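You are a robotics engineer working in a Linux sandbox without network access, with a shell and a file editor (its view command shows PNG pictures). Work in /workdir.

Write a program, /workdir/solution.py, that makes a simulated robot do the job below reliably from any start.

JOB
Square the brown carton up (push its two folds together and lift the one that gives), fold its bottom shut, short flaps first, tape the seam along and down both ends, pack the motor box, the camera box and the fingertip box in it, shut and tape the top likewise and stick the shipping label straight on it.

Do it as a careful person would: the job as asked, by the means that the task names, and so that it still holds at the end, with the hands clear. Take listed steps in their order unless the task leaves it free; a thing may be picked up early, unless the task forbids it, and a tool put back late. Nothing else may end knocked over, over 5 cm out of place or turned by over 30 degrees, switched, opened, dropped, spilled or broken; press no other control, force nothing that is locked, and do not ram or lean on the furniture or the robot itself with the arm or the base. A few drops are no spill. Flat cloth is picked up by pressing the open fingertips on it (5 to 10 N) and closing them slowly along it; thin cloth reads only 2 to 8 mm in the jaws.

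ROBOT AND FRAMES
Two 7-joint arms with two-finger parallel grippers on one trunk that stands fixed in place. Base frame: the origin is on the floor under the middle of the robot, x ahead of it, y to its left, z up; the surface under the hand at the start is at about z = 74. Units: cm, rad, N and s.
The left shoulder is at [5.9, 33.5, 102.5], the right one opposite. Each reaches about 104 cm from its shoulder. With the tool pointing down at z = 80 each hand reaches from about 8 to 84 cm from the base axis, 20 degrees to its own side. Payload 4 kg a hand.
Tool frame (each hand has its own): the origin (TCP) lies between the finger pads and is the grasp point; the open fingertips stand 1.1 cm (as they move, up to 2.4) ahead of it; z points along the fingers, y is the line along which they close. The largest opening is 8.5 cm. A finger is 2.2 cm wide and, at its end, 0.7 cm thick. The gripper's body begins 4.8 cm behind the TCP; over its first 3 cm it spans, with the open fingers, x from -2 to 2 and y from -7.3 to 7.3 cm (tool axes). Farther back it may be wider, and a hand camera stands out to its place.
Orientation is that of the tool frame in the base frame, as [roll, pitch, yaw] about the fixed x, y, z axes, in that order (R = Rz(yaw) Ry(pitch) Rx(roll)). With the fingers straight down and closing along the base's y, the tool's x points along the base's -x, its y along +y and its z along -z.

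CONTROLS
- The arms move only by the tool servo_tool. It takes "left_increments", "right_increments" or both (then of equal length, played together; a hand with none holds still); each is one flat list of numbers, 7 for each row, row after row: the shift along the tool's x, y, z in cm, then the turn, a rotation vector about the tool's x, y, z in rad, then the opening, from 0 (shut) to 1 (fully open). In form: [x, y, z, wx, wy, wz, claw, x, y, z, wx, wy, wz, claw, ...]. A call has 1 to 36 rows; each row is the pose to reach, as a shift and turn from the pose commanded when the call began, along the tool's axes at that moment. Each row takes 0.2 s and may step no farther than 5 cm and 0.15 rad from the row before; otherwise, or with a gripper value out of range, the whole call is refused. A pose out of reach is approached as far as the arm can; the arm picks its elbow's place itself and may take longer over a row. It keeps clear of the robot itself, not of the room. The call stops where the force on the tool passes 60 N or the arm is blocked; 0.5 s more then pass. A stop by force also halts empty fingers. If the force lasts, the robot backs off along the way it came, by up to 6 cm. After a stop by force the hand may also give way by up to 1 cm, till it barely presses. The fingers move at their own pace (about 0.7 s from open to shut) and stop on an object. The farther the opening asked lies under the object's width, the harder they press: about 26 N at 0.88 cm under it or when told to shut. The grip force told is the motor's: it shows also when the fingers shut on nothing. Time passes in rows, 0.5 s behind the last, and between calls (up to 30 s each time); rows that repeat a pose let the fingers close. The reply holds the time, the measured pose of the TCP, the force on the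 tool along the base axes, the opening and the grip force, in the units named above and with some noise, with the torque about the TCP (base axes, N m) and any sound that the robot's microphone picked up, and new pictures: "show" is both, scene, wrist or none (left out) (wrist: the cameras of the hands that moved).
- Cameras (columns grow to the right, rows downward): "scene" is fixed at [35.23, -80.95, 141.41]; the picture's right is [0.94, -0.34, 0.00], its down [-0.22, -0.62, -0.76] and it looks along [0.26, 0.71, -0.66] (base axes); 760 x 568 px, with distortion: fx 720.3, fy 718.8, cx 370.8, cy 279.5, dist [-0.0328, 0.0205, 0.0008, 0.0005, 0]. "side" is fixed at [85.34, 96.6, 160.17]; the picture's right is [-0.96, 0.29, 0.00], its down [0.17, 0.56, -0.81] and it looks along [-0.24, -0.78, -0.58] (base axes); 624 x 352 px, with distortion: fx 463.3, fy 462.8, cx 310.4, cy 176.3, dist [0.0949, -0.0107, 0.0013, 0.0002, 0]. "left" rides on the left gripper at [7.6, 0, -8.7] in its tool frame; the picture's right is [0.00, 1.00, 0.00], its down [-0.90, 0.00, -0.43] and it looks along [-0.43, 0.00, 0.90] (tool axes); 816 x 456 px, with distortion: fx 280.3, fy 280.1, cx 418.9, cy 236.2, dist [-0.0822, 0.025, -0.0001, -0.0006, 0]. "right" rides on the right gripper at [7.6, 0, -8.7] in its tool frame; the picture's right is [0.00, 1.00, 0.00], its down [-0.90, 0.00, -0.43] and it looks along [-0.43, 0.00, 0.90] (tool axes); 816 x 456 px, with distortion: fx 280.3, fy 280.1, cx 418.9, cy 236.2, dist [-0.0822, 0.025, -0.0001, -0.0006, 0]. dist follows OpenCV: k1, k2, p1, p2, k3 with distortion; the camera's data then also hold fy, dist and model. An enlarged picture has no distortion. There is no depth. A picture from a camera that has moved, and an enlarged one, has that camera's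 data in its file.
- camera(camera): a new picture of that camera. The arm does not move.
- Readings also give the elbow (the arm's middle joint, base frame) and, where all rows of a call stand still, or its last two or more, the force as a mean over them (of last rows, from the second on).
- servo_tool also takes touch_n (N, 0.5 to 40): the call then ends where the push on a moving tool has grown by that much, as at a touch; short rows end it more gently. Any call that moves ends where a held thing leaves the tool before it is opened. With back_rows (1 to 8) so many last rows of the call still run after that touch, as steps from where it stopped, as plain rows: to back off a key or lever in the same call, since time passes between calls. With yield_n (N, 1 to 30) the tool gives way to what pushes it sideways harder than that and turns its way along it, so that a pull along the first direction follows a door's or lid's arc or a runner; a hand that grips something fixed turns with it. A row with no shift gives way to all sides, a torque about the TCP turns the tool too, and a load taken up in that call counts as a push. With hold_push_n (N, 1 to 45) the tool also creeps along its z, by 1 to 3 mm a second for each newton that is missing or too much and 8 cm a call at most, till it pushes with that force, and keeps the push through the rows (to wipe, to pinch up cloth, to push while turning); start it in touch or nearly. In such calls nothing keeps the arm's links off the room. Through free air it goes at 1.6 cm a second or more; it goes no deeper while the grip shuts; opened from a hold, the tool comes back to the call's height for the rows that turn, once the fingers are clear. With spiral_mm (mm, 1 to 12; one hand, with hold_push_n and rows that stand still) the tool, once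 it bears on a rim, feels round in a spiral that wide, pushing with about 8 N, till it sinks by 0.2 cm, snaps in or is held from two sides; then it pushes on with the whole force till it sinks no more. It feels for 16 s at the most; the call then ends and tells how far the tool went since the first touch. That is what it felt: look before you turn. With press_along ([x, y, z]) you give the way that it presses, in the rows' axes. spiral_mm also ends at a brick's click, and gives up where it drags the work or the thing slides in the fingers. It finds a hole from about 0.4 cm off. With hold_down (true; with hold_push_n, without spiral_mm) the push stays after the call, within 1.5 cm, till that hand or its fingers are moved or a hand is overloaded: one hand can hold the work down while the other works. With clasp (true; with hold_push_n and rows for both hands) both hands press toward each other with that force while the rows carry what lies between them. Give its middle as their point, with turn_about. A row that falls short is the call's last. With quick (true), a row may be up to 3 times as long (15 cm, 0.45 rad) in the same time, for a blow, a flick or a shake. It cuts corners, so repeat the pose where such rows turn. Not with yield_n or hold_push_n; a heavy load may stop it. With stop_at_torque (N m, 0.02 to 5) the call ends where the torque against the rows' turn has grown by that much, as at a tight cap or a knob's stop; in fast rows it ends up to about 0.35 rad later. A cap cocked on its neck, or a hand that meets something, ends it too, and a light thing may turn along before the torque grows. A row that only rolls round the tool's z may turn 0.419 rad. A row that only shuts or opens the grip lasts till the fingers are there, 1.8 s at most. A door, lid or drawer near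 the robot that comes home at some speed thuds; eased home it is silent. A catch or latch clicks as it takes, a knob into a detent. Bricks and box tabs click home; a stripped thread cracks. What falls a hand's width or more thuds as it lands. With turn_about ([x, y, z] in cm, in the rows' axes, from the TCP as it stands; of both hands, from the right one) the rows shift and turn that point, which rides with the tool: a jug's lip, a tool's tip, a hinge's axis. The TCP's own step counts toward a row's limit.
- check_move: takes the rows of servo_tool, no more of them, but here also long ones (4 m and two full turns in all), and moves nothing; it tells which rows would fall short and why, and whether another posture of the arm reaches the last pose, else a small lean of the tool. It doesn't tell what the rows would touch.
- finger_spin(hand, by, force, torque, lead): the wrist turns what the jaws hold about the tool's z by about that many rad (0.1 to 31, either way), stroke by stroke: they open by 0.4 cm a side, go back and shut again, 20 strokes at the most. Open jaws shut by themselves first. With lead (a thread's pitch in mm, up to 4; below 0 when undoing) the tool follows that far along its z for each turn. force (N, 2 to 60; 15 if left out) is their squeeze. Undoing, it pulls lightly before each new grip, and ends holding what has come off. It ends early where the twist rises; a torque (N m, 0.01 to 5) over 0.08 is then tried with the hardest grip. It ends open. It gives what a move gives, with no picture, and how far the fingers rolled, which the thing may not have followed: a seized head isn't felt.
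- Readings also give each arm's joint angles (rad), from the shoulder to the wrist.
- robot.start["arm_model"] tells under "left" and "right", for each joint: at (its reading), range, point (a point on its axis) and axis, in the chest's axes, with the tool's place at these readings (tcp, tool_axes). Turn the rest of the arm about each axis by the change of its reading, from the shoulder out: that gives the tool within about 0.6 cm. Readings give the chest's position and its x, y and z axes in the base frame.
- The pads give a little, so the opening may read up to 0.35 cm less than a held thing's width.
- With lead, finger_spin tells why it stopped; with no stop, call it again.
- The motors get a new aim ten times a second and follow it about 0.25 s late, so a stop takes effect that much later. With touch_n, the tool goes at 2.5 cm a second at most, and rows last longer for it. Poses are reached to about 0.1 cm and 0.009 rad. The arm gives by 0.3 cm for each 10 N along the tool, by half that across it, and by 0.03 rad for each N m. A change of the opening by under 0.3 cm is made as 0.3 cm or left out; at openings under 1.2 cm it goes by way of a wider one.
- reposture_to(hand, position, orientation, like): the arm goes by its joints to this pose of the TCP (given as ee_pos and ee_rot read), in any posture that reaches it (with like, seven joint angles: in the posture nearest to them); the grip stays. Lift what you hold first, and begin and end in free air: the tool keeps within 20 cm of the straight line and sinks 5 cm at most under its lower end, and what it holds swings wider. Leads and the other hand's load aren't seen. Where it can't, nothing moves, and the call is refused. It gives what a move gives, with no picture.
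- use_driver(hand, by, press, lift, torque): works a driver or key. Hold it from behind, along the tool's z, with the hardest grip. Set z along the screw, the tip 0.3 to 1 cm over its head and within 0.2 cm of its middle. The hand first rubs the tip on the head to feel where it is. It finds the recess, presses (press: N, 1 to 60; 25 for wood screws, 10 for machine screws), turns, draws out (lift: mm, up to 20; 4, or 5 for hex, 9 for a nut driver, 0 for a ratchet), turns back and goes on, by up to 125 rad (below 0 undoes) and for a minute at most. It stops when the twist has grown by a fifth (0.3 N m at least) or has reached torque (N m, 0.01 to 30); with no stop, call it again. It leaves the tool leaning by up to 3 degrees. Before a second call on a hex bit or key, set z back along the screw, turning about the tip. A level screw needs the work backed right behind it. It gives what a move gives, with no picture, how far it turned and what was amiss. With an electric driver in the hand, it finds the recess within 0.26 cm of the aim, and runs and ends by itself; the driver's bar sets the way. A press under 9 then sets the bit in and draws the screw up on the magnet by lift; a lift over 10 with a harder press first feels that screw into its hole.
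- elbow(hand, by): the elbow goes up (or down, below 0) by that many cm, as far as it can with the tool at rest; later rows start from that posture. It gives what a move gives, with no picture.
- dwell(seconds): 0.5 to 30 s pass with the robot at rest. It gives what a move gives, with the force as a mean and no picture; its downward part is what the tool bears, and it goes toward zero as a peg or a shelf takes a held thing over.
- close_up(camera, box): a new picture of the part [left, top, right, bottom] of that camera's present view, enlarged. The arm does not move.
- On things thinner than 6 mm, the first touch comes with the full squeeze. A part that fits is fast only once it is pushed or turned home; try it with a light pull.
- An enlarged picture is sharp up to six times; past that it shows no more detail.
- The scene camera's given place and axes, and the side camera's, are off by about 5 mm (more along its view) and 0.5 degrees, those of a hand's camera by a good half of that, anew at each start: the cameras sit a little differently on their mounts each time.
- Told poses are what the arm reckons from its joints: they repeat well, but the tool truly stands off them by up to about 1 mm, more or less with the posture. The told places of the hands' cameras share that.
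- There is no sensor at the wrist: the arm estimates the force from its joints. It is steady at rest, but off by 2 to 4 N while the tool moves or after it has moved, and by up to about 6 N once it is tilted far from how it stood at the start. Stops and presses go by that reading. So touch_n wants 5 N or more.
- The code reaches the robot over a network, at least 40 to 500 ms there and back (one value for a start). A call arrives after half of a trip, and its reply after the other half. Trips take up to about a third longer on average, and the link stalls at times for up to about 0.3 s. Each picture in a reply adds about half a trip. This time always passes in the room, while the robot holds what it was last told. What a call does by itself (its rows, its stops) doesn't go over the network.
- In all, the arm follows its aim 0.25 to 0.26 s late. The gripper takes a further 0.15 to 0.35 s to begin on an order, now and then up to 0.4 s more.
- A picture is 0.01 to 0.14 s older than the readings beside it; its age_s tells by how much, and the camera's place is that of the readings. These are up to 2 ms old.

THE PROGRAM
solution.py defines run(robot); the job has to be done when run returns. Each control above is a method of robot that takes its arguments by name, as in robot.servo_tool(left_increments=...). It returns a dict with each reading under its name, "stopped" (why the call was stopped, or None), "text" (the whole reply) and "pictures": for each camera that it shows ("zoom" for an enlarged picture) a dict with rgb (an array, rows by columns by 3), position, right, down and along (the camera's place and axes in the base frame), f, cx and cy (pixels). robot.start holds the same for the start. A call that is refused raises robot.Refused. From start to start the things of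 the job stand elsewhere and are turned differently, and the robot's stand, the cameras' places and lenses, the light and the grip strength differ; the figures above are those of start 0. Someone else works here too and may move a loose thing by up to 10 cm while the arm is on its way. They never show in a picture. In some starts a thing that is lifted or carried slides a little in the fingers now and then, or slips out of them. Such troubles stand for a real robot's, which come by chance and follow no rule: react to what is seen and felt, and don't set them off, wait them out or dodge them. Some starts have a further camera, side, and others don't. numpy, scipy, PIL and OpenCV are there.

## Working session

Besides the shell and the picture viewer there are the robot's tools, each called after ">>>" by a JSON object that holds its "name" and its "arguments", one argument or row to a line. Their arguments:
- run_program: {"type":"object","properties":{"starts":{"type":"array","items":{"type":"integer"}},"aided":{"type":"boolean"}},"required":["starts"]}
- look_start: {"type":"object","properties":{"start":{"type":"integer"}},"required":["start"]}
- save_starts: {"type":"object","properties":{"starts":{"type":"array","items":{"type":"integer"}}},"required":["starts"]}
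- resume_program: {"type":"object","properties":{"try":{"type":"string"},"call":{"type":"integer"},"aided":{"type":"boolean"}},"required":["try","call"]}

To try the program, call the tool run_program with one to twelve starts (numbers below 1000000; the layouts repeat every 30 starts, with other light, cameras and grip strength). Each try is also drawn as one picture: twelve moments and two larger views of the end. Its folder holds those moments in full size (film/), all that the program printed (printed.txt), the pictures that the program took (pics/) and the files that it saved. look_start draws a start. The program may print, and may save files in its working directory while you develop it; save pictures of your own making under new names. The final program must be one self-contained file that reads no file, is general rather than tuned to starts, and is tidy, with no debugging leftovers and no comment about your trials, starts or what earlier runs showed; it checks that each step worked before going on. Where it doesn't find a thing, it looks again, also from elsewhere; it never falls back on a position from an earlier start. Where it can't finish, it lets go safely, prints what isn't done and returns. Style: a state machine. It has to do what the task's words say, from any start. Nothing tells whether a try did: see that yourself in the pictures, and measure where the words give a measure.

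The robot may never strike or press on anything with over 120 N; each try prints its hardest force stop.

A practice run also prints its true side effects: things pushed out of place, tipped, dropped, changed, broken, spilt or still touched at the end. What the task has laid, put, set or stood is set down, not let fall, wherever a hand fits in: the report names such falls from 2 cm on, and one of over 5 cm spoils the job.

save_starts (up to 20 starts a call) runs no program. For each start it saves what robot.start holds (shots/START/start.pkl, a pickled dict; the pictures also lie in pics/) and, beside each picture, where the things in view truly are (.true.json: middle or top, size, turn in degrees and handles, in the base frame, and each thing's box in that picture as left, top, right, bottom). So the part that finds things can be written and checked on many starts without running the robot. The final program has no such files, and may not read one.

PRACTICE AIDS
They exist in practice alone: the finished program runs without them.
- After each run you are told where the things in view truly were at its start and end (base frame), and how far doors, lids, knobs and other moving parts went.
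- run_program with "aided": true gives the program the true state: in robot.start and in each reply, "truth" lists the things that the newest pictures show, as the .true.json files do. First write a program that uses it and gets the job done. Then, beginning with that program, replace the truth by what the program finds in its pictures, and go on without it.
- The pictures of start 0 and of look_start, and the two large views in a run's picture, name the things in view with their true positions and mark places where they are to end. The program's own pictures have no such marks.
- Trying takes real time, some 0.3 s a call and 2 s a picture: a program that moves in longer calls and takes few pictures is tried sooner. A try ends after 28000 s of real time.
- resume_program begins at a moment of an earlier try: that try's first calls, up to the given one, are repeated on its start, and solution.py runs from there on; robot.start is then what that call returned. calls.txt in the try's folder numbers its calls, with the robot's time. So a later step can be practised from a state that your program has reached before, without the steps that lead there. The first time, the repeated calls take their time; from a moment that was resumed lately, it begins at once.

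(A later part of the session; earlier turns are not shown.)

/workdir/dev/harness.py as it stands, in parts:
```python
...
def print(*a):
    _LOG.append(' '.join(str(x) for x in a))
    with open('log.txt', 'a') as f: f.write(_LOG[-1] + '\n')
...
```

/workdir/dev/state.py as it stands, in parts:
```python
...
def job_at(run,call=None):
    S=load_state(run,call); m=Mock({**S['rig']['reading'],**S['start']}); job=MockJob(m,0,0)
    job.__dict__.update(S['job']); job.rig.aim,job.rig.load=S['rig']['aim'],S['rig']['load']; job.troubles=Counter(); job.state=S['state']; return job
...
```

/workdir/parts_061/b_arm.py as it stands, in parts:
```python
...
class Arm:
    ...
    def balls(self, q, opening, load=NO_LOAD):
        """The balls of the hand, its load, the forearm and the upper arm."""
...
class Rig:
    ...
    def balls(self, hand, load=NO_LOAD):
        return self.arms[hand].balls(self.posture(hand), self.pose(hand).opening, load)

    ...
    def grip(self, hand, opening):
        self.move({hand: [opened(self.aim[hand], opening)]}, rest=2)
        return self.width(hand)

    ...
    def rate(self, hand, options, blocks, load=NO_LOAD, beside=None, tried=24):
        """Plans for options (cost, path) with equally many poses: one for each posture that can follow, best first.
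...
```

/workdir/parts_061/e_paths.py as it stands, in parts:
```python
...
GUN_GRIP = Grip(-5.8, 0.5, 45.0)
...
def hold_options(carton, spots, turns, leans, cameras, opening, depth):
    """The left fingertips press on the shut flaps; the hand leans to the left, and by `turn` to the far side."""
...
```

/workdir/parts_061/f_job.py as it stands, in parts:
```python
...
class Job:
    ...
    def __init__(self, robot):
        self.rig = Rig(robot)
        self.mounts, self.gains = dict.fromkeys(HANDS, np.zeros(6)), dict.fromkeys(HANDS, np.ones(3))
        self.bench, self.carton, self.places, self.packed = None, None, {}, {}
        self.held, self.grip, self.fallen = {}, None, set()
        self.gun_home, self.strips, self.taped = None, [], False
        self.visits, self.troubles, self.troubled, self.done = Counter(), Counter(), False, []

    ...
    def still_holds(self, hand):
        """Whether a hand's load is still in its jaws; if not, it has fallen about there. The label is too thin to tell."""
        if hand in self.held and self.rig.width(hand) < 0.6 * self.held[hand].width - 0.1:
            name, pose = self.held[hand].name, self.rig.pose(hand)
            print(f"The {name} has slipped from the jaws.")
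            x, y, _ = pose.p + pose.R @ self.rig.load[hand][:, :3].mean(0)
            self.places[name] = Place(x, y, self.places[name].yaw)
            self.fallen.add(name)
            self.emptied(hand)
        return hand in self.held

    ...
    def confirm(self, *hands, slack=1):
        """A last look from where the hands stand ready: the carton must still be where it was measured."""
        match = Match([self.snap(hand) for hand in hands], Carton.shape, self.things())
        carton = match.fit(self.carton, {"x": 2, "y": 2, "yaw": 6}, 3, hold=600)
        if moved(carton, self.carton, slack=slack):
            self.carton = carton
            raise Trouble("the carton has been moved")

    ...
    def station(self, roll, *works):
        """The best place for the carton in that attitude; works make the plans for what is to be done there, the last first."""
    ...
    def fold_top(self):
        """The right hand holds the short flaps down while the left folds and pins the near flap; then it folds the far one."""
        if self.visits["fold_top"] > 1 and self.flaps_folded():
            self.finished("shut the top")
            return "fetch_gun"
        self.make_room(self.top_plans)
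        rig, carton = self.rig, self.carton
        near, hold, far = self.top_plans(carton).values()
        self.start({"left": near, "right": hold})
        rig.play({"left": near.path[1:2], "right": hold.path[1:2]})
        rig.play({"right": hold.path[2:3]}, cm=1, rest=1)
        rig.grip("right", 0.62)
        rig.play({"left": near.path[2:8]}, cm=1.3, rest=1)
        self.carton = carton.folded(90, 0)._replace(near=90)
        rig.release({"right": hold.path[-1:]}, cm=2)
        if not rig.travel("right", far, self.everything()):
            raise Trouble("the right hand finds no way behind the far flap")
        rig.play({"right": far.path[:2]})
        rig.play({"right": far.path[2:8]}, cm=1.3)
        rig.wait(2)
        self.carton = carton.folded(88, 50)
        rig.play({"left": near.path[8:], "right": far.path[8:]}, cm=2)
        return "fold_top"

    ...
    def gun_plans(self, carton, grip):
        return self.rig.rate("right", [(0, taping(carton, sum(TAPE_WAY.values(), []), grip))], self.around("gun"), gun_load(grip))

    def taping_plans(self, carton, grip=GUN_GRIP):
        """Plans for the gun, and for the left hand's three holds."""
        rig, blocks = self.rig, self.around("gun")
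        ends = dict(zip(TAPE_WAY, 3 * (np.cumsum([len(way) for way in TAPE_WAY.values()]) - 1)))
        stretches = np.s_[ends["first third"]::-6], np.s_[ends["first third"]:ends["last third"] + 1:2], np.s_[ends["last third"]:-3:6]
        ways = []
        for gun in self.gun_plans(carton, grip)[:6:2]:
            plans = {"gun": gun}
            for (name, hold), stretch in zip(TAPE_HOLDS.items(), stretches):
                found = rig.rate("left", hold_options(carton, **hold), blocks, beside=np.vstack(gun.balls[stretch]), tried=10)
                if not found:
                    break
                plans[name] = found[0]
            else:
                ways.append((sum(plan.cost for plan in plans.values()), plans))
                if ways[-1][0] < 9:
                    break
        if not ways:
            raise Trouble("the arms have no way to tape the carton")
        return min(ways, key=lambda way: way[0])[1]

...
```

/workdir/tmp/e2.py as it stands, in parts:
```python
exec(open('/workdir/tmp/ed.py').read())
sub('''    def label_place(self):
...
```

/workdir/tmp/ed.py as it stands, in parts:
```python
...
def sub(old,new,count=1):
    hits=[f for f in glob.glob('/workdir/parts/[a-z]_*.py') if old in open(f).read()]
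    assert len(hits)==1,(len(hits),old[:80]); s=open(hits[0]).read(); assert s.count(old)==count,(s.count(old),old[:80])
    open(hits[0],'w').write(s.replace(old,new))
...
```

View /workdir/runs/061_start304/film.png

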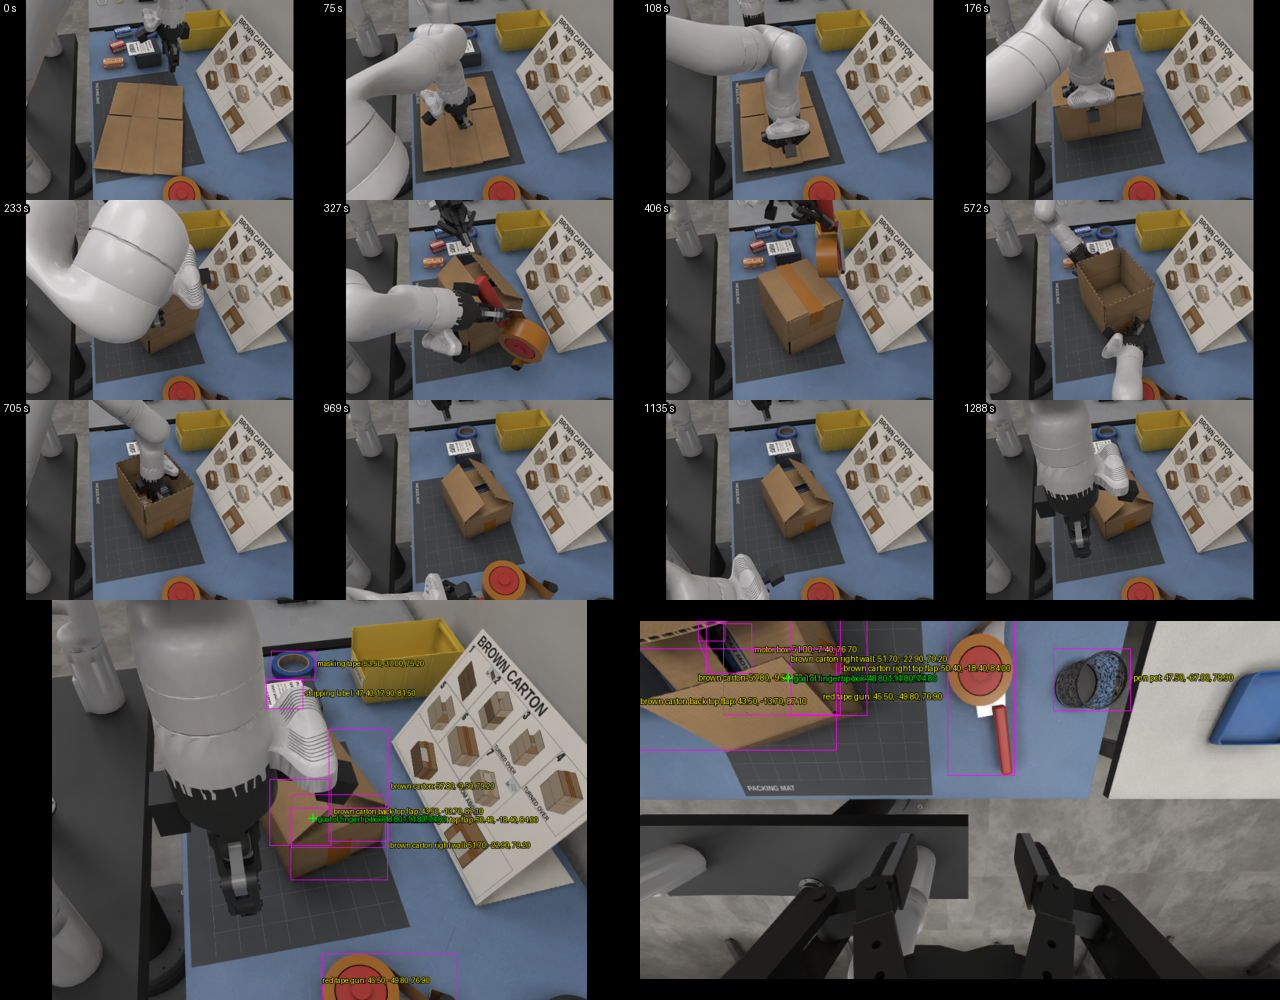

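```bash
cd /workdir; cat dev/state.py; sed -n 1,140p parts/b_arm.py; grep -n "TAPE_WAY" -A22 parts/e_paths.py | sed -n 1,90p
```

```text
# offline access to a run: J=job_at(run,call), V=views(run,[pic numbers],job)
import sys; _argv=sys.argv; __name__='m'
exec(open('/workdir/dev/mock.py').read())
def rundir(run): return run if run.startswith('/') else '/workdir/runs/'+run
def load_state(run,call=None):
    fs=sorted(glob.glob(rundir(run)+'/state_*.txt')); f=fs[-1] if call is None else [f for f in fs if int(f.split('_')[-0+[i for i,p in enumerate(f.split('_')) if p.endswith('/state')][0]+1])<=call][-1]
    return eval(re.sub(r'short=([^,]*),',r'left=\1, right=\1,',open(f).read()),{**globals(),'array':lambda x,shape=None,dtype=float:np.array(x,dtype).reshape(shape or np.shape(x)),'float64':np.float64,'nan':np.nan})
def job_at(run,call=None):
    S=load_state(run,call); m=Mock({**S['rig']['reading'],**S['start']}); job=MockJob(m,0,0)
    job.__dict__.update(S['job']); job.rig.aim,job.rig.load=S['rig']['aim'],S['rig']['load']; job.troubles=Counter(); job.state=S['state']; return job
def picfiles(run): return sorted([f for f in glob.glob(rundir(run)+'/pics/*.png') if re.search('left|right',f)],key=lambda f:int(os.path.basename(f).split('_')[0]))[-len(glob.glob(rundir(run)+'/balls_*.npy')):]
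def views(run,nums,job):
    F=picfiles(run); out=[]
    for n in nums:
        f=F[n-1]; hand='left' if 'left' in os.path.basename(f) else 'right'
        v=View(pic(f),np.load(rundir(run)+'/balls_%03d.npy'%n)); v.calibrate(job.mounts[hand],job.gains[hand]); out.append(v)
    return out
def overlay(v,shape,scale=1):
    im=cv2.resize(v.rgb[:,:,::-1].copy(),None,fx=scale,fy=scale)
    for _,solids in shape:
        for o in v.outlines(np.asarray(solids)): cv2.polylines(im,[cv2.convexHull(np.clip(o*scale,-3000,3000).astype(np.int32))],True,(0,255,0),1)
    return im
def bare(run,names,job,opening=0.0):
    """views of a run without saved balls: only the camera's own hand is masked"""
    out=[]
    for n in names:
        f=glob.glob(rundir(run)+'/pics/%03d_*.png'%n)[0]; hand='left' if 'left' in os.path.basename(f) else 'right'; p=pic(f)
        cam=np.stack([p[k] for k in ('right','down','along')],1); R=cam@np.array([[0,1,0],[-.9,0,-.43],[-.43,0,.9]]); U,_,Vt=np.linalg.svd(R); R=U@Vt
        tcp=np.array(p['position'])-R@CAMERA
        v=View(p,hand_balls(tcp[None],R[None],np.array([opening]))[0]); v.calibrate(job.mounts[hand],job.gains[hand]); v.tcp=Pose(tcp,R,opening); out.append(v)
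    return out


# -------------------------------------------------------------------------------------------------- arms

# Balls that cover a hand, in tool axes: x, y when shut, y when open, z when shut, z when open, radius.
FINGER_BALLS = [(x, s * 0.45, s * 4.7, z, z - 1.3, 0.6) for s in (1, -1) for z in (1.85, 0.7, -0.5) for x in (0.55, -0.55)]
HAND_BALLS = np.array(
    FINGER_BALLS
    + [(0, s * shut, s * wide, z, z_wide, r) for s in (1, -1) for shut, wide, z, z_wide, r in (
        (1.3, 5.6, -2.3, -3.0, 1.3), (3.1, 6.1, -4.2, -4.4, 1.4), (4.9, 5.9, -6.2, -6.2, 1.5), (4.6, 5.4, -8.3, -8.3, 1.7),
        (1.6, 1.6, -6.9, -6.9, 2.2))]
    + [(x, y, y, z, z, r) for x, y, z, r in (
        (0, 0, -11.5, 3.9), (0, 0, -15, 3.9), (0, 0, -19, 3.9), (0, 0, -23, 4.1), (0, 0, -27, 4.6), (0, 0, -31, 5.2),
        (-4.1, 1, -9.2, 1.6), (-4.1, -1, -9.2, 1.6), (-4.1, 1, -10.8, 1.6), (-4.1, -1, -10.8, 1.6),
        (8.05, 0, -9.65, 2.1), (5, 0, -11, 1.5), (5.6, 2.7, -14.9, 2.3), (5.6, 0, -14.9, 2.3), (5.6, -2.7, -14.9, 2.3))])
FINGERS = len(FINGER_BALLS)
WRIST = 31.0
NO_LOAD = np.zeros((0, 4))
SWIVELS = np.arange(-80, 81, 20)
# The cost of a radian of joint travel, for an empty hand and for a loaded one.
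EMPTY, LOADED = 0.06, 0.35

Plan = namedtuple("Plan", "cost index path postures balls")


def hand_balls(p, R, opening, load=NO_LOAD):
    """The balls of hands at poses given as arrays, followed by those of what they hold."""
    x, y_shut, y_open, z_shut, z_open, radius = HAND_BALLS.T
    opening = np.asarray(opening, float)[..., None]
    drawn_in = (finger_reach(0) - finger_reach(opening)) / (finger_reach(0) - finger_reach(1))
    local = np.stack(np.broadcast_arrays(x, y_shut + (y_open - y_shut) * opening, z_shut + (z_open - z_shut) * drawn_in, radius), -1)
    local = np.concatenate([local, np.broadcast_to(load, local.shape[:-2] + load.shape)], -2)
    centres = local[..., :3] @ np.swapaxes(R, -1, -2) + p[..., None, :]
    return np.concatenate([centres, np.broadcast_to(local[..., 3:], centres.shape[:-1] + (1,))], -1)


def crowding(gap, wanted):
    """The cost of a gap that is smaller than wanted; it grows steeply towards contact."""
    return np.maximum(wanted - gap, 0) * 2.0 / wanted + np.maximum(0.8 - gap, 0) * 8


class Arm:
    """Kinematics of one arm, for many postures at a time."""

    def __init__(self, model, chest, chest_axes):
        self.zero, (self.low, self.high) = np.array(model["at"]), np.array(model["range"]).T
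        self.points = np.array(model["point"]) @ chest_axes + chest
        self.axes = np.array([unit(axis) for axis in model["axis"]]) @ chest_axes
        self.tcp = np.array(model["tcp"]) @ chest_axes + chest
        self.tool = Rotation.from_matrix((np.array(model["tool_axes"]) @ chest_axes).T).as_matrix()
        self.cross = [np.cross(np.eye(3), axis) for axis in self.axes]
        self.shoulder = self.points[1]
        _, (self.upright,), (points,), (axes,) = self.forward(np.zeros((1, 7)))
        self.signs, self.lengths = np.sign(axes[:, 1] + axes[:, 2]), np.diff(points[[1, 3, 5], 2])
        self.column = np.array([[*(self.shoulder - Z * drop), 6.5] for drop in (0, 8, 16, 24)])

    def forward(self, q):
        R, shift, points, axes = np.broadcast_to(np.eye(3), (len(q), 3, 3)), 0, [], []
        for point, axis, K, angle in zip(self.points, self.axes, self.cross, (q - self.zero).T[:, :, None, None]):
            points.append(R @ point + shift)
            axes.append(R @ axis)
            R = R @ (np.eye(3) + np.sin(angle) * K + (1 - np.cos(angle)) * (K @ K))
            shift = points[-1] - R @ point
        return R @ self.tcp + shift, R @ self.tool, np.stack(points, 1), np.stack(axes, 1)

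    def solve(self, p, R, q, rounds):
        """Leads postures to poses by least joint motion, away from the limits; also tells which arrive."""
        for done in range(rounds + 1):
            tcp, tool, points, axes = self.forward(q)
            error = np.c_[(p - tcp) / 30, Rotation.from_matrix(R @ tool.transpose(0, 2, 1)).as_rotvec()]
            size = np.linalg.norm(error, axis=1, keepdims=True)
            if done == rounds:
                return q, size[:, 0] < 0.008
            J = np.concatenate([np.cross(axes, tcp[:, None] - points) / 30, axes], 2)
            inverse = J @ np.linalg.inv(J.transpose(0, 2, 1) @ J + 1e-3 * np.eye(6))
            pull = 0.2 * (np.maximum(self.low + 0.3 - q, 0) - np.maximum(q + 0.3 - self.high, 0))
            wanted = error * np.minimum(1, 0.4 / np.maximum(size, 1e-9)) - np.einsum("nij,ni->nj", J, pull)
            q = np.clip(q + pull + np.einsum("nij,nj->ni", inverse, wanted), self.low, self.high)

    def guesses(self, p, R):
        """Rough postures (poses, 4 * swivels, 7) for poses, with the elbow swung by each of SWIVELS from straight up."""
        upper, lower = self.lengths
        span = (p - R[:, :, 2] * WRIST - self.shoulder)[:, None]
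        length = np.linalg.norm(span, axis=-1, keepdims=True)
        along = span / length
        aside = np.cross(along, Z) / np.maximum(np.linalg.norm(along[..., :2], axis=-1, keepdims=True), 1e-6)
        out = np.cross(aside, along) * cos(SWIVELS)[:, None] + aside * sin(SWIVELS)[:, None]
        rise = np.arccos(np.clip((upper ** 2 + length ** 2 - lower ** 2) / (2 * upper * length), -1, 1))
        bend = np.arccos(np.clip((length ** 2 - upper ** 2 - lower ** 2) / (2 * upper * lower), -1, 1))

        def link(angle):
            x, z = along * np.sin(angle) - out * np.cos(angle), along * np.cos(angle) + out * np.sin(angle)
            return np.stack([x, np.cross(z, x), z], -1)

        def both_ways(M):
            angles = np.stack([np.arctan2(M[..., 1, 2], M[..., 0, 2]), np.arccos(np.clip(M[..., 2, 2], -1, 1)),
                               np.arctan2(M[..., 2, 1], -M[..., 2, 0])], -1)
            return angles, wrap(angles * [1, -1, 1] + [np.pi, 0, np.pi], 2 * np.pi)

        wrists = both_ways(np.swapaxes(link(rise - bend), -1, -2) @ (R @ self.upright.T)[:, None])
        return np.concatenate([np.concatenate([shoulder, bend + 0 * out[..., :1], wrist], -1)
                               for shoulder in both_ways(link(rise)) for wrist in wrists], 1) * self.signs

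    def follow(self, p, R, chosen, present):
        """The different ways to follow the chosen ones of some paths: each way's path number and its postures."""
        q = self.guesses(p[chosen, 0], R[chosen, 0])
        index, q = np.repeat(chosen, q.shape[1]), q.reshape(-1, 7)
        index, q = np.r_[index, chosen], np.vstack([q, self.solve(p[chosen, 0], R[chosen, 0], np.tile(present, (len(chosen), 1)), 12)[0]])
        usual = ((q >= self.low) & (q <= self.high)).all(1) & (np.abs(q[:, 0]) < np.where(q[:, 1] > 0, 2.1, 1.1)) & (q[:, 1] > -0.8)
        index, q = index[usual], q[usual]
        q, arrived = self.solve(p[index, 0], R[index, 0], q, 4)
        index, postures = index[arrived], q[arrived][:, None]
        for step in range(1, p.shape[1]):
            if len(index):
                q, arrived = self.solve(p[index, step], R[index, step], postures[:, -1], 4)
                index, postures = index[arrived], np.concatenate([postures, q[:, None]], 1)[arrived]
        return index, postures

    def balls(self, q, opening, load=NO_LOAD):
        """The balls of the hand, its load, the forearm and the upper arm."""
        tcp, tool, points, _ = self.forward(q.reshape(-1, 7))
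        shares = np.linspace(0.2, 1, 5)[:, None]
        wrist, elbow, shoulder = (points[:, joint, None] for joint in (5, 3, 1))
        links = np.concatenate([wrist + (elbow - wrist) * shares, elbow + (shoulder - elbow) * shares], 1)
        balls = np.concatenate([hand_balls(tcp, tool, np.broadcast_to(opening, q.shape[:-1]).ravel(), load),
                                np.concatenate([links, np.full(links.shape[:2] + (1,), 5.4)], 2)], 1)
        return balls.reshape(q.shape[:-1] + balls.shape[1:])

    def strain(self, q):
        """The cost of postures near a joint limit, with a straight wrist, or with the elbow low."""
        margin = np.minimum(q - self.low, self.high - q).min(-1)
        return (np.maximum(0.35 - margin, 0) * 8 + np.maximum(0.1 - margin, 0) * 40
                + np.maximum(0.3 - np.abs(q[..., 5]), 0) * 4 + np.maximum(q[..., 1] - 1.5, 0) * 3)


class Rig:
    """Moves the two arms: plans postures for paths, travels between them and plays the paths."""

    def __init__(self, robot):
        self.robot, self.reading, self.sounds = robot, robot.start, []
11:TAPE_WAY = {"near": [(-18, -3, 84), (-14, -7.5, 86)], "start": [(-11.5, -7.5, 86)], "foot": [(-11.5, -4.5, 84)],
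12-            "up": [(-11.5, -1, 82), (-11.5, 0, 80), (-11.1, 0.5, 78), (-10.2, 0.75, 75)],
13-            "first third": [(-3, 0.7, 62)], "second third": [(3.5, 0.6, 52)], "last third": [(10, 0.5, 42)],
14-            "past": [(11.6, 0.8, 42), (12.6, 0.7, 42)], "over": [(12.7, -0.6, 42)], "in": [(11.6, -1.2, 42)], "down": [(11.6, -3.3, 42)],
15-            "cut": [(11.6, -5.4, 42), (11.6, -5.4, 52)], "away": [(14.5, -5.4, 50), (14, 6, 55)]}
16-# How the left hand holds the carton meanwhile: ahead of the gun, beside it, and behind it.
17-TAPE_HOLDS = {"ahead": dict(spots=[(7, 0)], turns=[0], leans=[35, 45, 55], cameras=[-1, 1], opening=1.0, depth=1.3),
18-              "beside": dict(spots=[(5, 7.2), (0, 7.2), (-4, 7.2)], turns=[15, 30, 50], leans=[50, 63], cameras=[-1], opening=0.0, depth=1.1),
19-              "behind": dict(spots=[(-7, 0), (-3, 0), (-5, 2.5), (-1, 3.5)], turns=[0, 20, 40], leans=[30, 18, 45], cameras=[-1, 1], opening=1.0, depth=1.4)}
20-# For each side that the gun may be held from: the rolls at which it is let go, so that it tips towards its proper side.
21-TIPPING = {0: (), 90: (40, 50), -90: (-30, -42), -180: (-90, -102)}
22-# Where each box may go: along u and along v.
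23-SLOTS = {"motor box": [(3.3, 4.0)], "camera box": [(3.3, -4.3)], "fingertip box": [(-3.3, -2.0), (-3.3, 0.0), (-3.3, 2.0)]}
24-CARTON_FLOOR = 0.8
25-# How the label may be held: the hand's turn against it, the camera's side, and how far the label droops.
26-Pinch = namedtuple("Pinch", "turn camera droop", defaults=(10.0,))
27-LABEL_HOLDS = [Pinch(turn, camera) for turn, camera in product((0, 15, -15, 30, -30), (1, -1))]
28-
29-
30-def above(pose, height):
31-    return shifted(pose, Z * height)
32-
33-
```

```bash
cd /workdir; cat > tmp/t1.py <<'E'
exec(open('/workdir/dev/state.py').read())
os.environ['WHY']='gun_plans,taping_plans'; os.environ['WLIM']='5'
J=job_at('061_start304',360)
print(J.carton, J.places['feeder'], J.bench.front)
t=time.time(); P=J.taping_plans(J.carton); print({k:round(p.cost,1) for k,p in P.items()}, time.time()-t)
J=job_at('061_start304',371)
for g in (J.grip, J.grip._replace(lean=47.8,along=-6.1,high=.6)):
    print(g)
    try: P=J.taping_plans(J.carton,g); print({k:round(p.cost,1) for k,p in P.items()})
    except Trouble as e: print(e)
E
python3 tmp/t1.py; grep -E 'station' runs/061_start304/log.txt
```

```text
Carton(x=np.float64(48.75), y=np.float64(-12.0), yaw=np.float64(14.8125), roll=np.int64(-90), skew=np.float64(91.875), left=88, right=88, near=np.float64(49.453125), far=np.float64(47.890625), sealed=True) Place(x=np.float64(47.3), y=np.float64(17.95), yaw=np.float64(3.0), up=0.0, pitch=0.0, roll=0.0) 24.0
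   why ['taping_plans'] left cost 6.9 opt 53 gap 10.5 step 2.0 block 12.5 [ 77. -16.  87.] [ 1. 42. 28.] ball 34 [61. -4. 91.  2.] beside 1.6 strain 0.0 reach 64-66 [ 0.1  1.3 -1.5  0.9  0.6  1.3 -2.1]
   why ['taping_plans'] left cost 6.9 opt 53 gap 10.5 step 2.0 block 12.5 [ 77. -16.  87.] [ 1. 42. 28.] ball 34 [61. -4. 91.  2.] beside 1.6 strain 0.0 reach 64-66 [ 0.1  1.3 -1.5  0.9  0.6  1.3 -2.1]
   why ['taping_plans'] left cost 6.9 opt 53 gap 10.5 step 2.0 block 12.5 [ 77. -16.  87.] [ 1. 42. 28.] ball 34 [61. -4. 91.  2.] beside 1.6 strain 0.0 reach 64-66 [ 0.1  1.3 -1.5  0.9  0.6  1.3 -2.1]
{'gun': np.float64(2.1), 'ahead': np.float64(2.1), 'beside': np.float64(0.2), 'behind': np.float64(6.9)} 4.903995037078857
Grip(along=-5.8, high=0.5, lean=45.0, side=0, camera=-1)
   why ['taping_plans'] left cost 6.9 opt 53 gap 10.5 step 2.0 block 12.5 [ 77. -16.  87.] [ 1. 42. 28.] ball 34 [61. -4. 91.  2.] beside 1.6 strain 0.0 reach 64-66 [ 0.1  1.3 -1.5  0.9  0.6  1.3 -2.1]
   why ['taping_plans'] left cost 6.9 opt 53 gap 10.5 step 2.0 block 12.5 [ 77. -16.  87.] [ 1. 42. 28.] ball 34 [61. -4. 91.  2.] beside 1.6 strain 0.0 reach 64-66 [ 0.1  1.3 -1.5  0.9  0.6  1.3 -2.1]
   why ['taping_plans'] left cost 6.9 opt 53 gap 10.5 step 2.0 block 12.5 [ 77. -16.  87.] [ 1. 42. 28.] ball 34 [61. -4. 91.  2.] beside 1.6 strain 0.0 reach 64-66 [ 0.1  1.3 -1.5  0.9  0.6  1.3 -2.1]
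{'gun': np.float64(3.2), 'ahead': np.float64(2.1), 'beside': np.float64(0.2), 'behind': np.float64(6.9)}
Grip(along=-6.1, high=0.6, lean=47.8, side=0, camera=-1)
   why ['taping_plans'] left cost [] opt 46 gap 12.3 step 2.0 block 15.0 [ 77. -16.  87.] [ 1. 42. 28.] ball 18 [ 59. -13.  88.   1.] beside 0.8 strain 0.0 reach 56-58 [-0.   1.1 -1.3  1.3  0.5  0.8  0.7]
   why ['taping_plans'] left cost [] opt 46 gap 12.3 step 2.0 block 15.0 [ 77. -16.  87.] [ 1. 42. 28.] ball 18 [ 59. -13.  88.   1.] beside 0.8 strain 0.0 reach 56-58 [-0.   1.1 -1.3  1.3  0.5  0.8  0.7]
   why ['taping_plans'] left cost [] opt 46 gap 12.3 step 2.0 block 15.0 [ 77. -16.  87.] [ 1. 42. 28.] ball 18 [ 59. -13.  88.   1.] beside 0.8 strain 0.0 reach 56-58 [-0.   1.1 -1.3  1.3  0.5  0.8  0.7]
the arms have no way to tape the carton
  > station Carton(48.0 -18.0 18.0 90.0 91.9 0.0 0.0 0.0 0.0 0.0)
  > station Carton(42.0 -24.0 0.0 0.0 91.9 -0.8 0.5 2.0 0.5 1.0)
  > station Carton(48.0 -12.0 18.0 -90.0 91.9 0.2 1.2 2.0 24.8 1.0)
```

```bash
cd /workdir; for d in runs/061_*; do echo -n "$d: "; grep -A2 '^== tape' $d/log.txt | grep measure_grip | head -3 | sed 's/.*Grip//' | tr '\n' ' '; echo; done; for d in runs/061_*; do echo -n "$d: "; awk '/^== /{s=$2} s=="tape" && /> plan/{printf "%s%s:%s ", substr($3,1,1), $4, $6}' $d/log.txt; echo; done; grep -n "def hold_options" -A16 parts/e_paths.py; grep -h measure_pinch runs/061_*/log.txt
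```

```text
runs/061_start300: (-6.0 0.5 47.8 0.0 -1.0) (-5.8 0.7 45.0 0.0 -1.0) 
runs/061_start303: (-5.8 0.4 44.8 0.0 -1.0) (-5.7 0.4 44.8 0.0 -1.0) 
runs/061_start304: (-6.1 0.5 49.8 0.0 -1.0) (-6.1 0.6 47.8 0.0 -1.0) (-6.2 0.9 47.9 0.0 -1.0) 
runs/061_start308: (-5.8 0.9 43.9 0.0 -1.0) (-5.8 0.7 44.6 0.0 -1.0) (-5.7 0.5 44.8 0.0 -1.0) 
runs/061_start312: (-5.8 0.6 44.1 0.0 -1.0) (-5.7 0.6 44.8 0.0 -1.0) 
runs/061_start313: (-5.8 0.6 44.4 0.0 -1.0) (-6.0 0.7 44.1 0.0 -1.0) 
runs/061_start317: (-5.8 0.6 44.1 0.0 -1.0) (-5.8 0.4 44.2 0.0 -1.0) 
runs/061_start319: (-5.8 0.5 44.8 0.0 -1.0) (-5.8 0.5 44.6 0.0 -1.0) 
runs/061_start320: (-5.7 0.6 44.2 0.0 -1.0) (-5.8 0.6 44.1 0.0 -1.0) 
runs/061_start322: (-5.8 0.7 45.0 0.0 -1.0) (-5.9 0.7 45.0 0.0 -1.0) 
runs/061_start325: (-6.0 0.7 44.2 0.0 -1.0) (-5.9 0.7 45.0 0.0 -1.0) 
runs/061_start326: (-5.7 0.5 44.6 0.0 -1.0) (-5.8 0.6 43.5 0.0 -1.0) 
runs/061_start300: l#5:2.4 r#0:3.9 l#4:0.2 l#30:1.1 l#5:2.1 r#0:3.0 l#4:0.5 l#13:0.3 
runs/061_start303: l#3:2.2 r#0:1.8 l#2:1.0 l#46:3.4 l#5:2.1 r#0:3.7 l#4:0.3 l#0:1.4 
runs/061_start304: l#5:2.4 r#0:3.2 l#4:0.2 l#30:0.8 
runs/061_start308: l#5:1.8 r#0:2.9 l#2:1.0 l#46:3.2 l#5:2.0 r#0:3.0 l#5:1.8 r#0:3.0 l#4:0.3 l#6:0.5 
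runs/061_start312: l#5:2.1 r#0:2.2 l#4:0.2 l#46:3.3 l#5:2.0 r#0:3.8 l#4:0.2 l#30:0.6 
runs/061_start313: l#5:1.9 r#0:3.6 l#4:0.2 l#0:1.9 l#5:2.0 r#0:3.2 l#4:0.2 l#30:0.6 
runs/061_start317: l#5:2.1 r#0:4.4 l#4:0.2 l#30:1.0 l#3:2.1 r#0:3.2 l#4:0.5 l#6:0.5 
runs/061_start319: l#3:2.0 r#0:3.9 l#4:0.2 l#30:1.4 l#3:2.0 r#0:3.5 l#4:0.2 l#6:0.3 
runs/061_start320: l#5:2.0 r#0:2.6 l#4:0.2 l#0:2.3 l#5:2.0 r#0:3.2 l#4:0.2 l#6:0.5 
runs/061_start322: l#5:1.9 r#0:3.3 l#4:0.2 l#30:0.6 l#5:2.0 r#0:3.0 l#4:0.2 l#30:0.9 
runs/061_start325: l#5:2.1 r#0:4.4 l#4:0.2 l#30:0.7 l#3:2.0 r#0:3.1 l#4:0.2 l#30:0.6 
runs/061_start326: l#5:2.1 r#0:3.4 l#4:0.3 l#46:3.3 l#5:1.9 r#0:3.3 l#4:0.2 l#12:0.3 
178:def hold_options(carton, spots, turns, leans, cameras, opening, depth):
179-    """The left fingertips press on the shut flaps; the hand leans to the left, and by `turn` to the far side."""
180-    options = []
181-    for (u, v), turn, lean, camera in product(spots, turns, leans, cameras):
182-        down = resting_on(carton.at(u, v, SHUT_TOP - depth), leaning(yawed(-turn) @ carton.u, lean, camera), opening)
183-        options.append((abs(lean - leans[0]) / 20 + abs(v - spots[0][1]) / 3, [above(down, 6 + 7 * opening), above(down, depth + 1.2), down]))
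184-    return options
185-
186-
187-def hand_on_gun(grip):
188-    """The right hand's place and orientation in the gun's own axes; a grip's side is the gun's roll when the hand is above it."""
189-    R = rot(X, -grip.side)
190-    return HANDLE * Y + X * grip.along + R[:, 2] * grip.high, R @ leaning(-X, grip.lean, grip.camera)
191-
192-
193-def holding_gun(origin, axes, grip, opening=0.0):
194-    p, R = hand_on_gun(grip)
  > measure_pinch Pinch(15.3 1.0 10.0)
  > measure_pinch Pinch(-1.2 -1.0 11.0)
  > measure_pinch Pinch(1.9 -1.0 9.5)
  > measure_pinch Pinch(-2.2 -1.0 11.0)
  > measure_pinch Pinch(12.8 -1.0 4.0)
  > measure_pinch Pinch(13.8 1.0 12.0)
  > measure_pinch Pinch(1.2 -1.0 6.0)
  > measure_pinch Pinch(15.0 1.0 11.5)
  > measure_pinch Pinch(17.2 1.0 11.5)
  > measure_pinch Pinch(2.2 -1.0 4.0)
  > measure_pinch Pinch(15.6 1.0 11.0)
```

```bash
cd /workdir; cat tmp/ed.py; grep -E '^(==|[a-z]|  > (watch|plan))|STOP|fold_top|back_off' runs/061_start319/log.txt | awk '/== fold_top/{f=1} /== fetch_gun/{f=0} f' | cut -c1-170 | head -70
```

```text
import glob
def sub(old,new,count=1):
    hits=[f for f in glob.glob('/workdir/parts/[a-z]_*.py') if old in open(f).read()]
    assert len(hits)==1,(len(hits),old[:80]); s=open(hits[0]).read(); assert s.count(old)==count,(s.count(old),old[:80])
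    open(hits[0],'w').write(s.replace(old,new))
def redef(name,new):
    """replace a def (top-level or method) by new text"""
    import re
    for f in glob.glob('/workdir/parts/[a-z]_*.py'):
        L=open(f).read().split('\n'); idx=[i for i,l in enumerate(L) if re.match(r'( {4})?def %s\('%name,l) and (l.startswith(' ')==new.startswith(' ') or not new)]
        if not idx: continue
        assert len(idx)==1,(name,idx); i=idx[0]; ind=len(L[i])-len(L[i].lstrip()); j=i+1
        while j<len(L) and (not L[j].strip() or len(L[j])-len(L[j].lstrip())>ind): j+=1
        if new:
            while not L[j-1].strip(): j-=1
        L[i:j]=new.rstrip('\n').split('\n') if new else []; open(f,'w').write('\n'.join(L)); return
    raise KeyError(name)
== fold_top  call 373  t 905  cpu 158
  > plan left #3 cost 3.7
  #374 909s fold_top:8 repo l[43.3, 15.7, 98.8] F[0.0, -0.0, 1.0] w0.00 
  #375 914s fold_top:8 repo l[40.8, -26.0, 117.3] F[4.0, 0.0, 4.0] w0.00 
  #376 919s fold_top:8 repo l[20.2, -15.2, 94.0] F[0.0, -1.0, 1.0] w0.00 
  #377 922s fold_top:8 repo l[31.3, -15.9, 101.0] F[2.0, 0.0, 4.0] w0.00 
  > plan right #0 cost 0.4
  #378 927s fold_top:8 repo r[48.5, -25.6, 116.5] F[-1.0, -1.0, 2.0] w0.00 
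  #379 931s fold_top:8 repo r[48.7, -20.3, 113.6] F[0.0, -2.0, 1.0] w0.00 
  #380 936s fold_top:8 repo r[49.7, -14.8, 98.5] F[-0.0, -2.0, 1.0] w0.00 
  #381 937s fold_top:8 S l[31.1, -15.9, 101.0] F[2.0, -1.0, 4.0] w0.00 r[49.8, -14.9, 98.5] F[1.0, -1.0, 3.0] w8.51 
  #384 939s fold_top:9 S l[31.2, -16.0, 91.9] F[1.0, 0.0, 4.0] w0.00 r[49.7, -14.8, 89.5] F[-0.0, -1.0, 2.0] w8.51 
  #385 941s fold_top:10 S r[49.8, -14.8, 85.6] F[-1.0, 1.0, 5.0] w8.58 
  #386 943s fold_top:11 S r[49.8, -14.8, 85.5] F[-0.0, 1.0, 4.0] w5.06 
  #387 945s fold_top:12 S l[36.9, -14.2, 92.2] F[-2.0, 0.0, 4.0] w0.00 STOP stopped in row 8 (right hand): the held thing left the tool; the commanded pose is now the mea
fold_top: stopped in row 8 (right hand): the held thing left the tool; the commanded pose is now the measured one
  #388 948s back_off:10 S l[35.6, -14.0, 109.4] F[2.0, -0.0, 3.0] w0.00 
  #389 950s back_off:10 S r[49.7, -14.8, 103.5] F[-0.0, -1.0, -2.0] w5.38 
== fold_top  call 389  t 950  cpu 161
  > watch Carton(47.1 -15.7 15.5 -90.0 92.2 60.0 60.0 5.2 2.3 1.0) true ('?', '', '')
  > plan left #3 cost 3.4
  #394 969s fold_top:8 repo l[32.4, -15.2, 101.0] F[2.0, -0.0, 4.0] w0.00 
  > plan right #0 cost 0.2
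  #395 972s fold_top:8 repo r[51.0, -17.6, 104.3] F[-4.0, -1.0, 0.0] w5.38 
  #396 973s fold_top:8 repo r[51.8, -12.4, 104.3] F[-1.0, -1.0, -1.0] w5.38 
  #397 974s fold_top:8 repo r[51.0, -14.6, 98.5] F[1.0, -0.0, 1.0] w5.38 
  #398 976s fold_top:8 S l[32.4, -15.2, 101.0] F[2.0, 0.0, 4.0] w0.00 r[51.0, -14.6, 98.5] F[-1.0, -1.0, 2.0] w8.51 
  #401 978s fold_top:9 S l[32.4, -15.1, 91.9] F[1.0, -1.0, 4.0] w0.00 r[51.0, -14.6, 89.6] F[1.0, 0.0, 1.0] w8.51 
  #402 979s fold_top:10 S r[51.0, -14.6, 85.6] F[1.0, -0.0, 6.0] w8.51 
  #403 982s fold_top:11 S r[51.0, -14.6, 85.6] F[1.0, -0.0, 6.0] w5.06 
  #404 985s fold_top:12 S l[41.4, -12.7, 86.7] F[-3.0, 0.0, 14.0] w0.00 
  #405 987s fold_top:14 S r[51.0, -14.7, 98.6] F[1.0, -0.0, -1.0] w5.38 
  > plan right #0 cost 0.8
  #406 996s fold_top:15 repo r[61.1, -17.4, 101.4] F[0.0, 0.0, -0.0] w5.38 
  #407 997s fold_top:17 S r[61.1, -17.4, 92.4] F[0.0, -1.0, 1.0] w0.00 
  #408 1000s fold_top:18 S r[52.1, -19.9, 86.9] F[1.0, 0.0, 8.0] w0.00 
  #409 1003s fold_top:19 dwel 
  #410 1006s fold_top:21 S l[38.8, -13.3, 100.5] F[2.0, -1.0, 4.0] w0.00 r[54.8, -19.1, 101.0] F[-0.0, 1.0, 0.0] w0.00 
== fold_top  call 410  t 1006  cpu 163
  > watch Carton(47.0 -15.7 15.6 -90.0 92.2 88.0 88.0 50.2 47.1 1.0) true ('?', '', '')
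```

```bash
cd /workdir; cat > tmp/e1.py <<'E'
exec(open('/workdir/tmp/ed.py').read())
sub('''        self.gun_home, self.strips, self.taped = None, [], False
''','''        self.gun_home, self.taping_grip, self.strips, self.taped = None, GUN_GRIP, [], False
''')
sub('''        rig, carton = self.rig, self.carton
        try:
            gun, ahead, beside, behind = self.taping_plans(carton, self.grip).values()
''','''        rig, carton, self.taping_grip = self.rig, self.carton, self.grip
        try:
            gun, ahead, beside, behind = self.taping_plans(carton).values()
''')
sub('''    def taping_plans(self, carton, grip=GUN_GRIP):
        """Plans for the gun, and for the left hand's three holds."""''','''    def taping_plans(self, carton):
        """Plans for the gun as it last sat in the jaws, and for the left hand's three holds."""''')
sub('''        for gun in self.gun_plans(carton, grip)[:6:2]:''','''        for gun in self.gun_plans(carton, self.taping_grip)[:6:2]:''')
sub('''                found = rig.rate("left", hold_options(carton, **hold), blocks, beside=np.vstack(gun.balls[stretch]), tried=10)
''','''                rate = partial(rig.rate, "left", hold_options(carton, **hold), blocks, beside=np.vstack(gun.balls[stretch]))
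                found = rate(tried=10) or rate(tried=30)
''')
E
python3 tmp/e1.py; cat > tmp/t1.py <<'E'
exec(open('/workdir/dev/state.py').read())
J=job_at('061_start304',371)
for g in (J.grip, J.grip._replace(lean=47.8,along=-6.1,high=.6), J.grip._replace(lean=51,along=-6.1,high=.6), J.grip._replace(lean=53,along=-6.1,high=.6),J.grip._replace(lean=40,along=-5.1,high=.6)):
    J.taping_grip=g; print(g); t=time.time()
    try: P=J.taping_plans(J.carton); print({k:(p.index,round(p.cost,1)) for k,p in P.items()},time.time()-t)
    except Trouble as e: print(e)
    if g.lean>47:
        h=J.held; J.held={}; t=time.time()
        print(J.station(-90,J.taping_plans)[:3], time.time()-t); J.held=h
E
python3 tmp/t1.py
```

```text
Grip(along=-5.8, high=0.5, lean=45.0, side=0, camera=-1)
{'gun': (np.int64(0), np.float64(3.2)), 'ahead': (np.int64(5), np.float64(2.1)), 'beside': (np.int64(4), np.float64(0.2)), 'behind': (np.int64(30), np.float64(6.9))} 1.54117751121521
Grip(along=-6.1, high=0.6, lean=47.8, side=0, camera=-1)
{'gun': (np.int64(0), np.float64(3.4)), 'ahead': (np.int64(5), np.float64(2.3)), 'beside': (np.int64(4), np.float64(0.2)), 'behind': (np.int64(34), np.float64(3.3))} 3.140165328979492
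(np.float64(52.0), np.float64(-16.0), np.float64(24.0)) 45.419827461242676
Grip(along=-6.1, high=0.6, lean=51, side=0, camera=-1)
{'gun': (np.int64(0), np.float64(3.7)), 'ahead': (np.int64(5), np.float64(2.5)), 'beside': (np.int64(4), np.float64(0.2)), 'behind': (np.int64(34), np.float64(8.2))} 3.1636078357696533
(np.float64(52.0), np.float64(-16.0), np.float64(24.0)) 51.42201566696167
Grip(along=-6.1, high=0.6, lean=53, side=0, camera=-1)
the arms have no way to tape the carton
(np.float64(52.0), np.float64(-16.0), np.float64(24.0)) 51.45793414115906
Grip(along=-5.1, high=0.6, lean=40, side=0, camera=-1)
{'gun': (np.int64(0), np.float64(4.1)), 'ahead': (np.int64(5), np.float64(2.0)), 'beside': (np.int64(4), np.float64(0.2)), 'behind': (np.int64(30), np.float64(0.6))} 0.5516705513000488
```

```bash
cd /workdir; for d in runs/05[1-9]_* runs/061_*; do f=$d/log.txt; [ -f $f ] || f=$d/printed.txt; m=$(grep -E 'has been moved|slipped' $f | sed 's/ has been moved/ MOVED/; s/The //; s/ has slipped from the jaws./ slip/' | tr '\n' ';'); [ -n "$m" ] && echo "$d $m"; done | cut -c1-170 | tail -40
```

```text
runs/051_start6 stow: the carton MOVED;stow: the carton MOVED;
runs/052_start10 gun slip;
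runs/056_start108 motor box slip;
runs/056_start117 camera box slip;
runs/056_start119 pack: the camera box MOVED;pack: the fingertip box MOVED;gun slip;
runs/056_start90 gun slip;
runs/056_start91 take_label: the label MOVED;
runs/056_start93 motor box slip;fingertip box slip;fingertip box slip;
runs/056_start94 pack: the motor box MOVED;take_label: the label MOVED;
runs/059_start218 gun slip;
runs/059_start223 gun slip;gun slip;
runs/061_start300 gun slip;pack: the camera box MOVED;
runs/061_start313 gun slip;gun slip;
```

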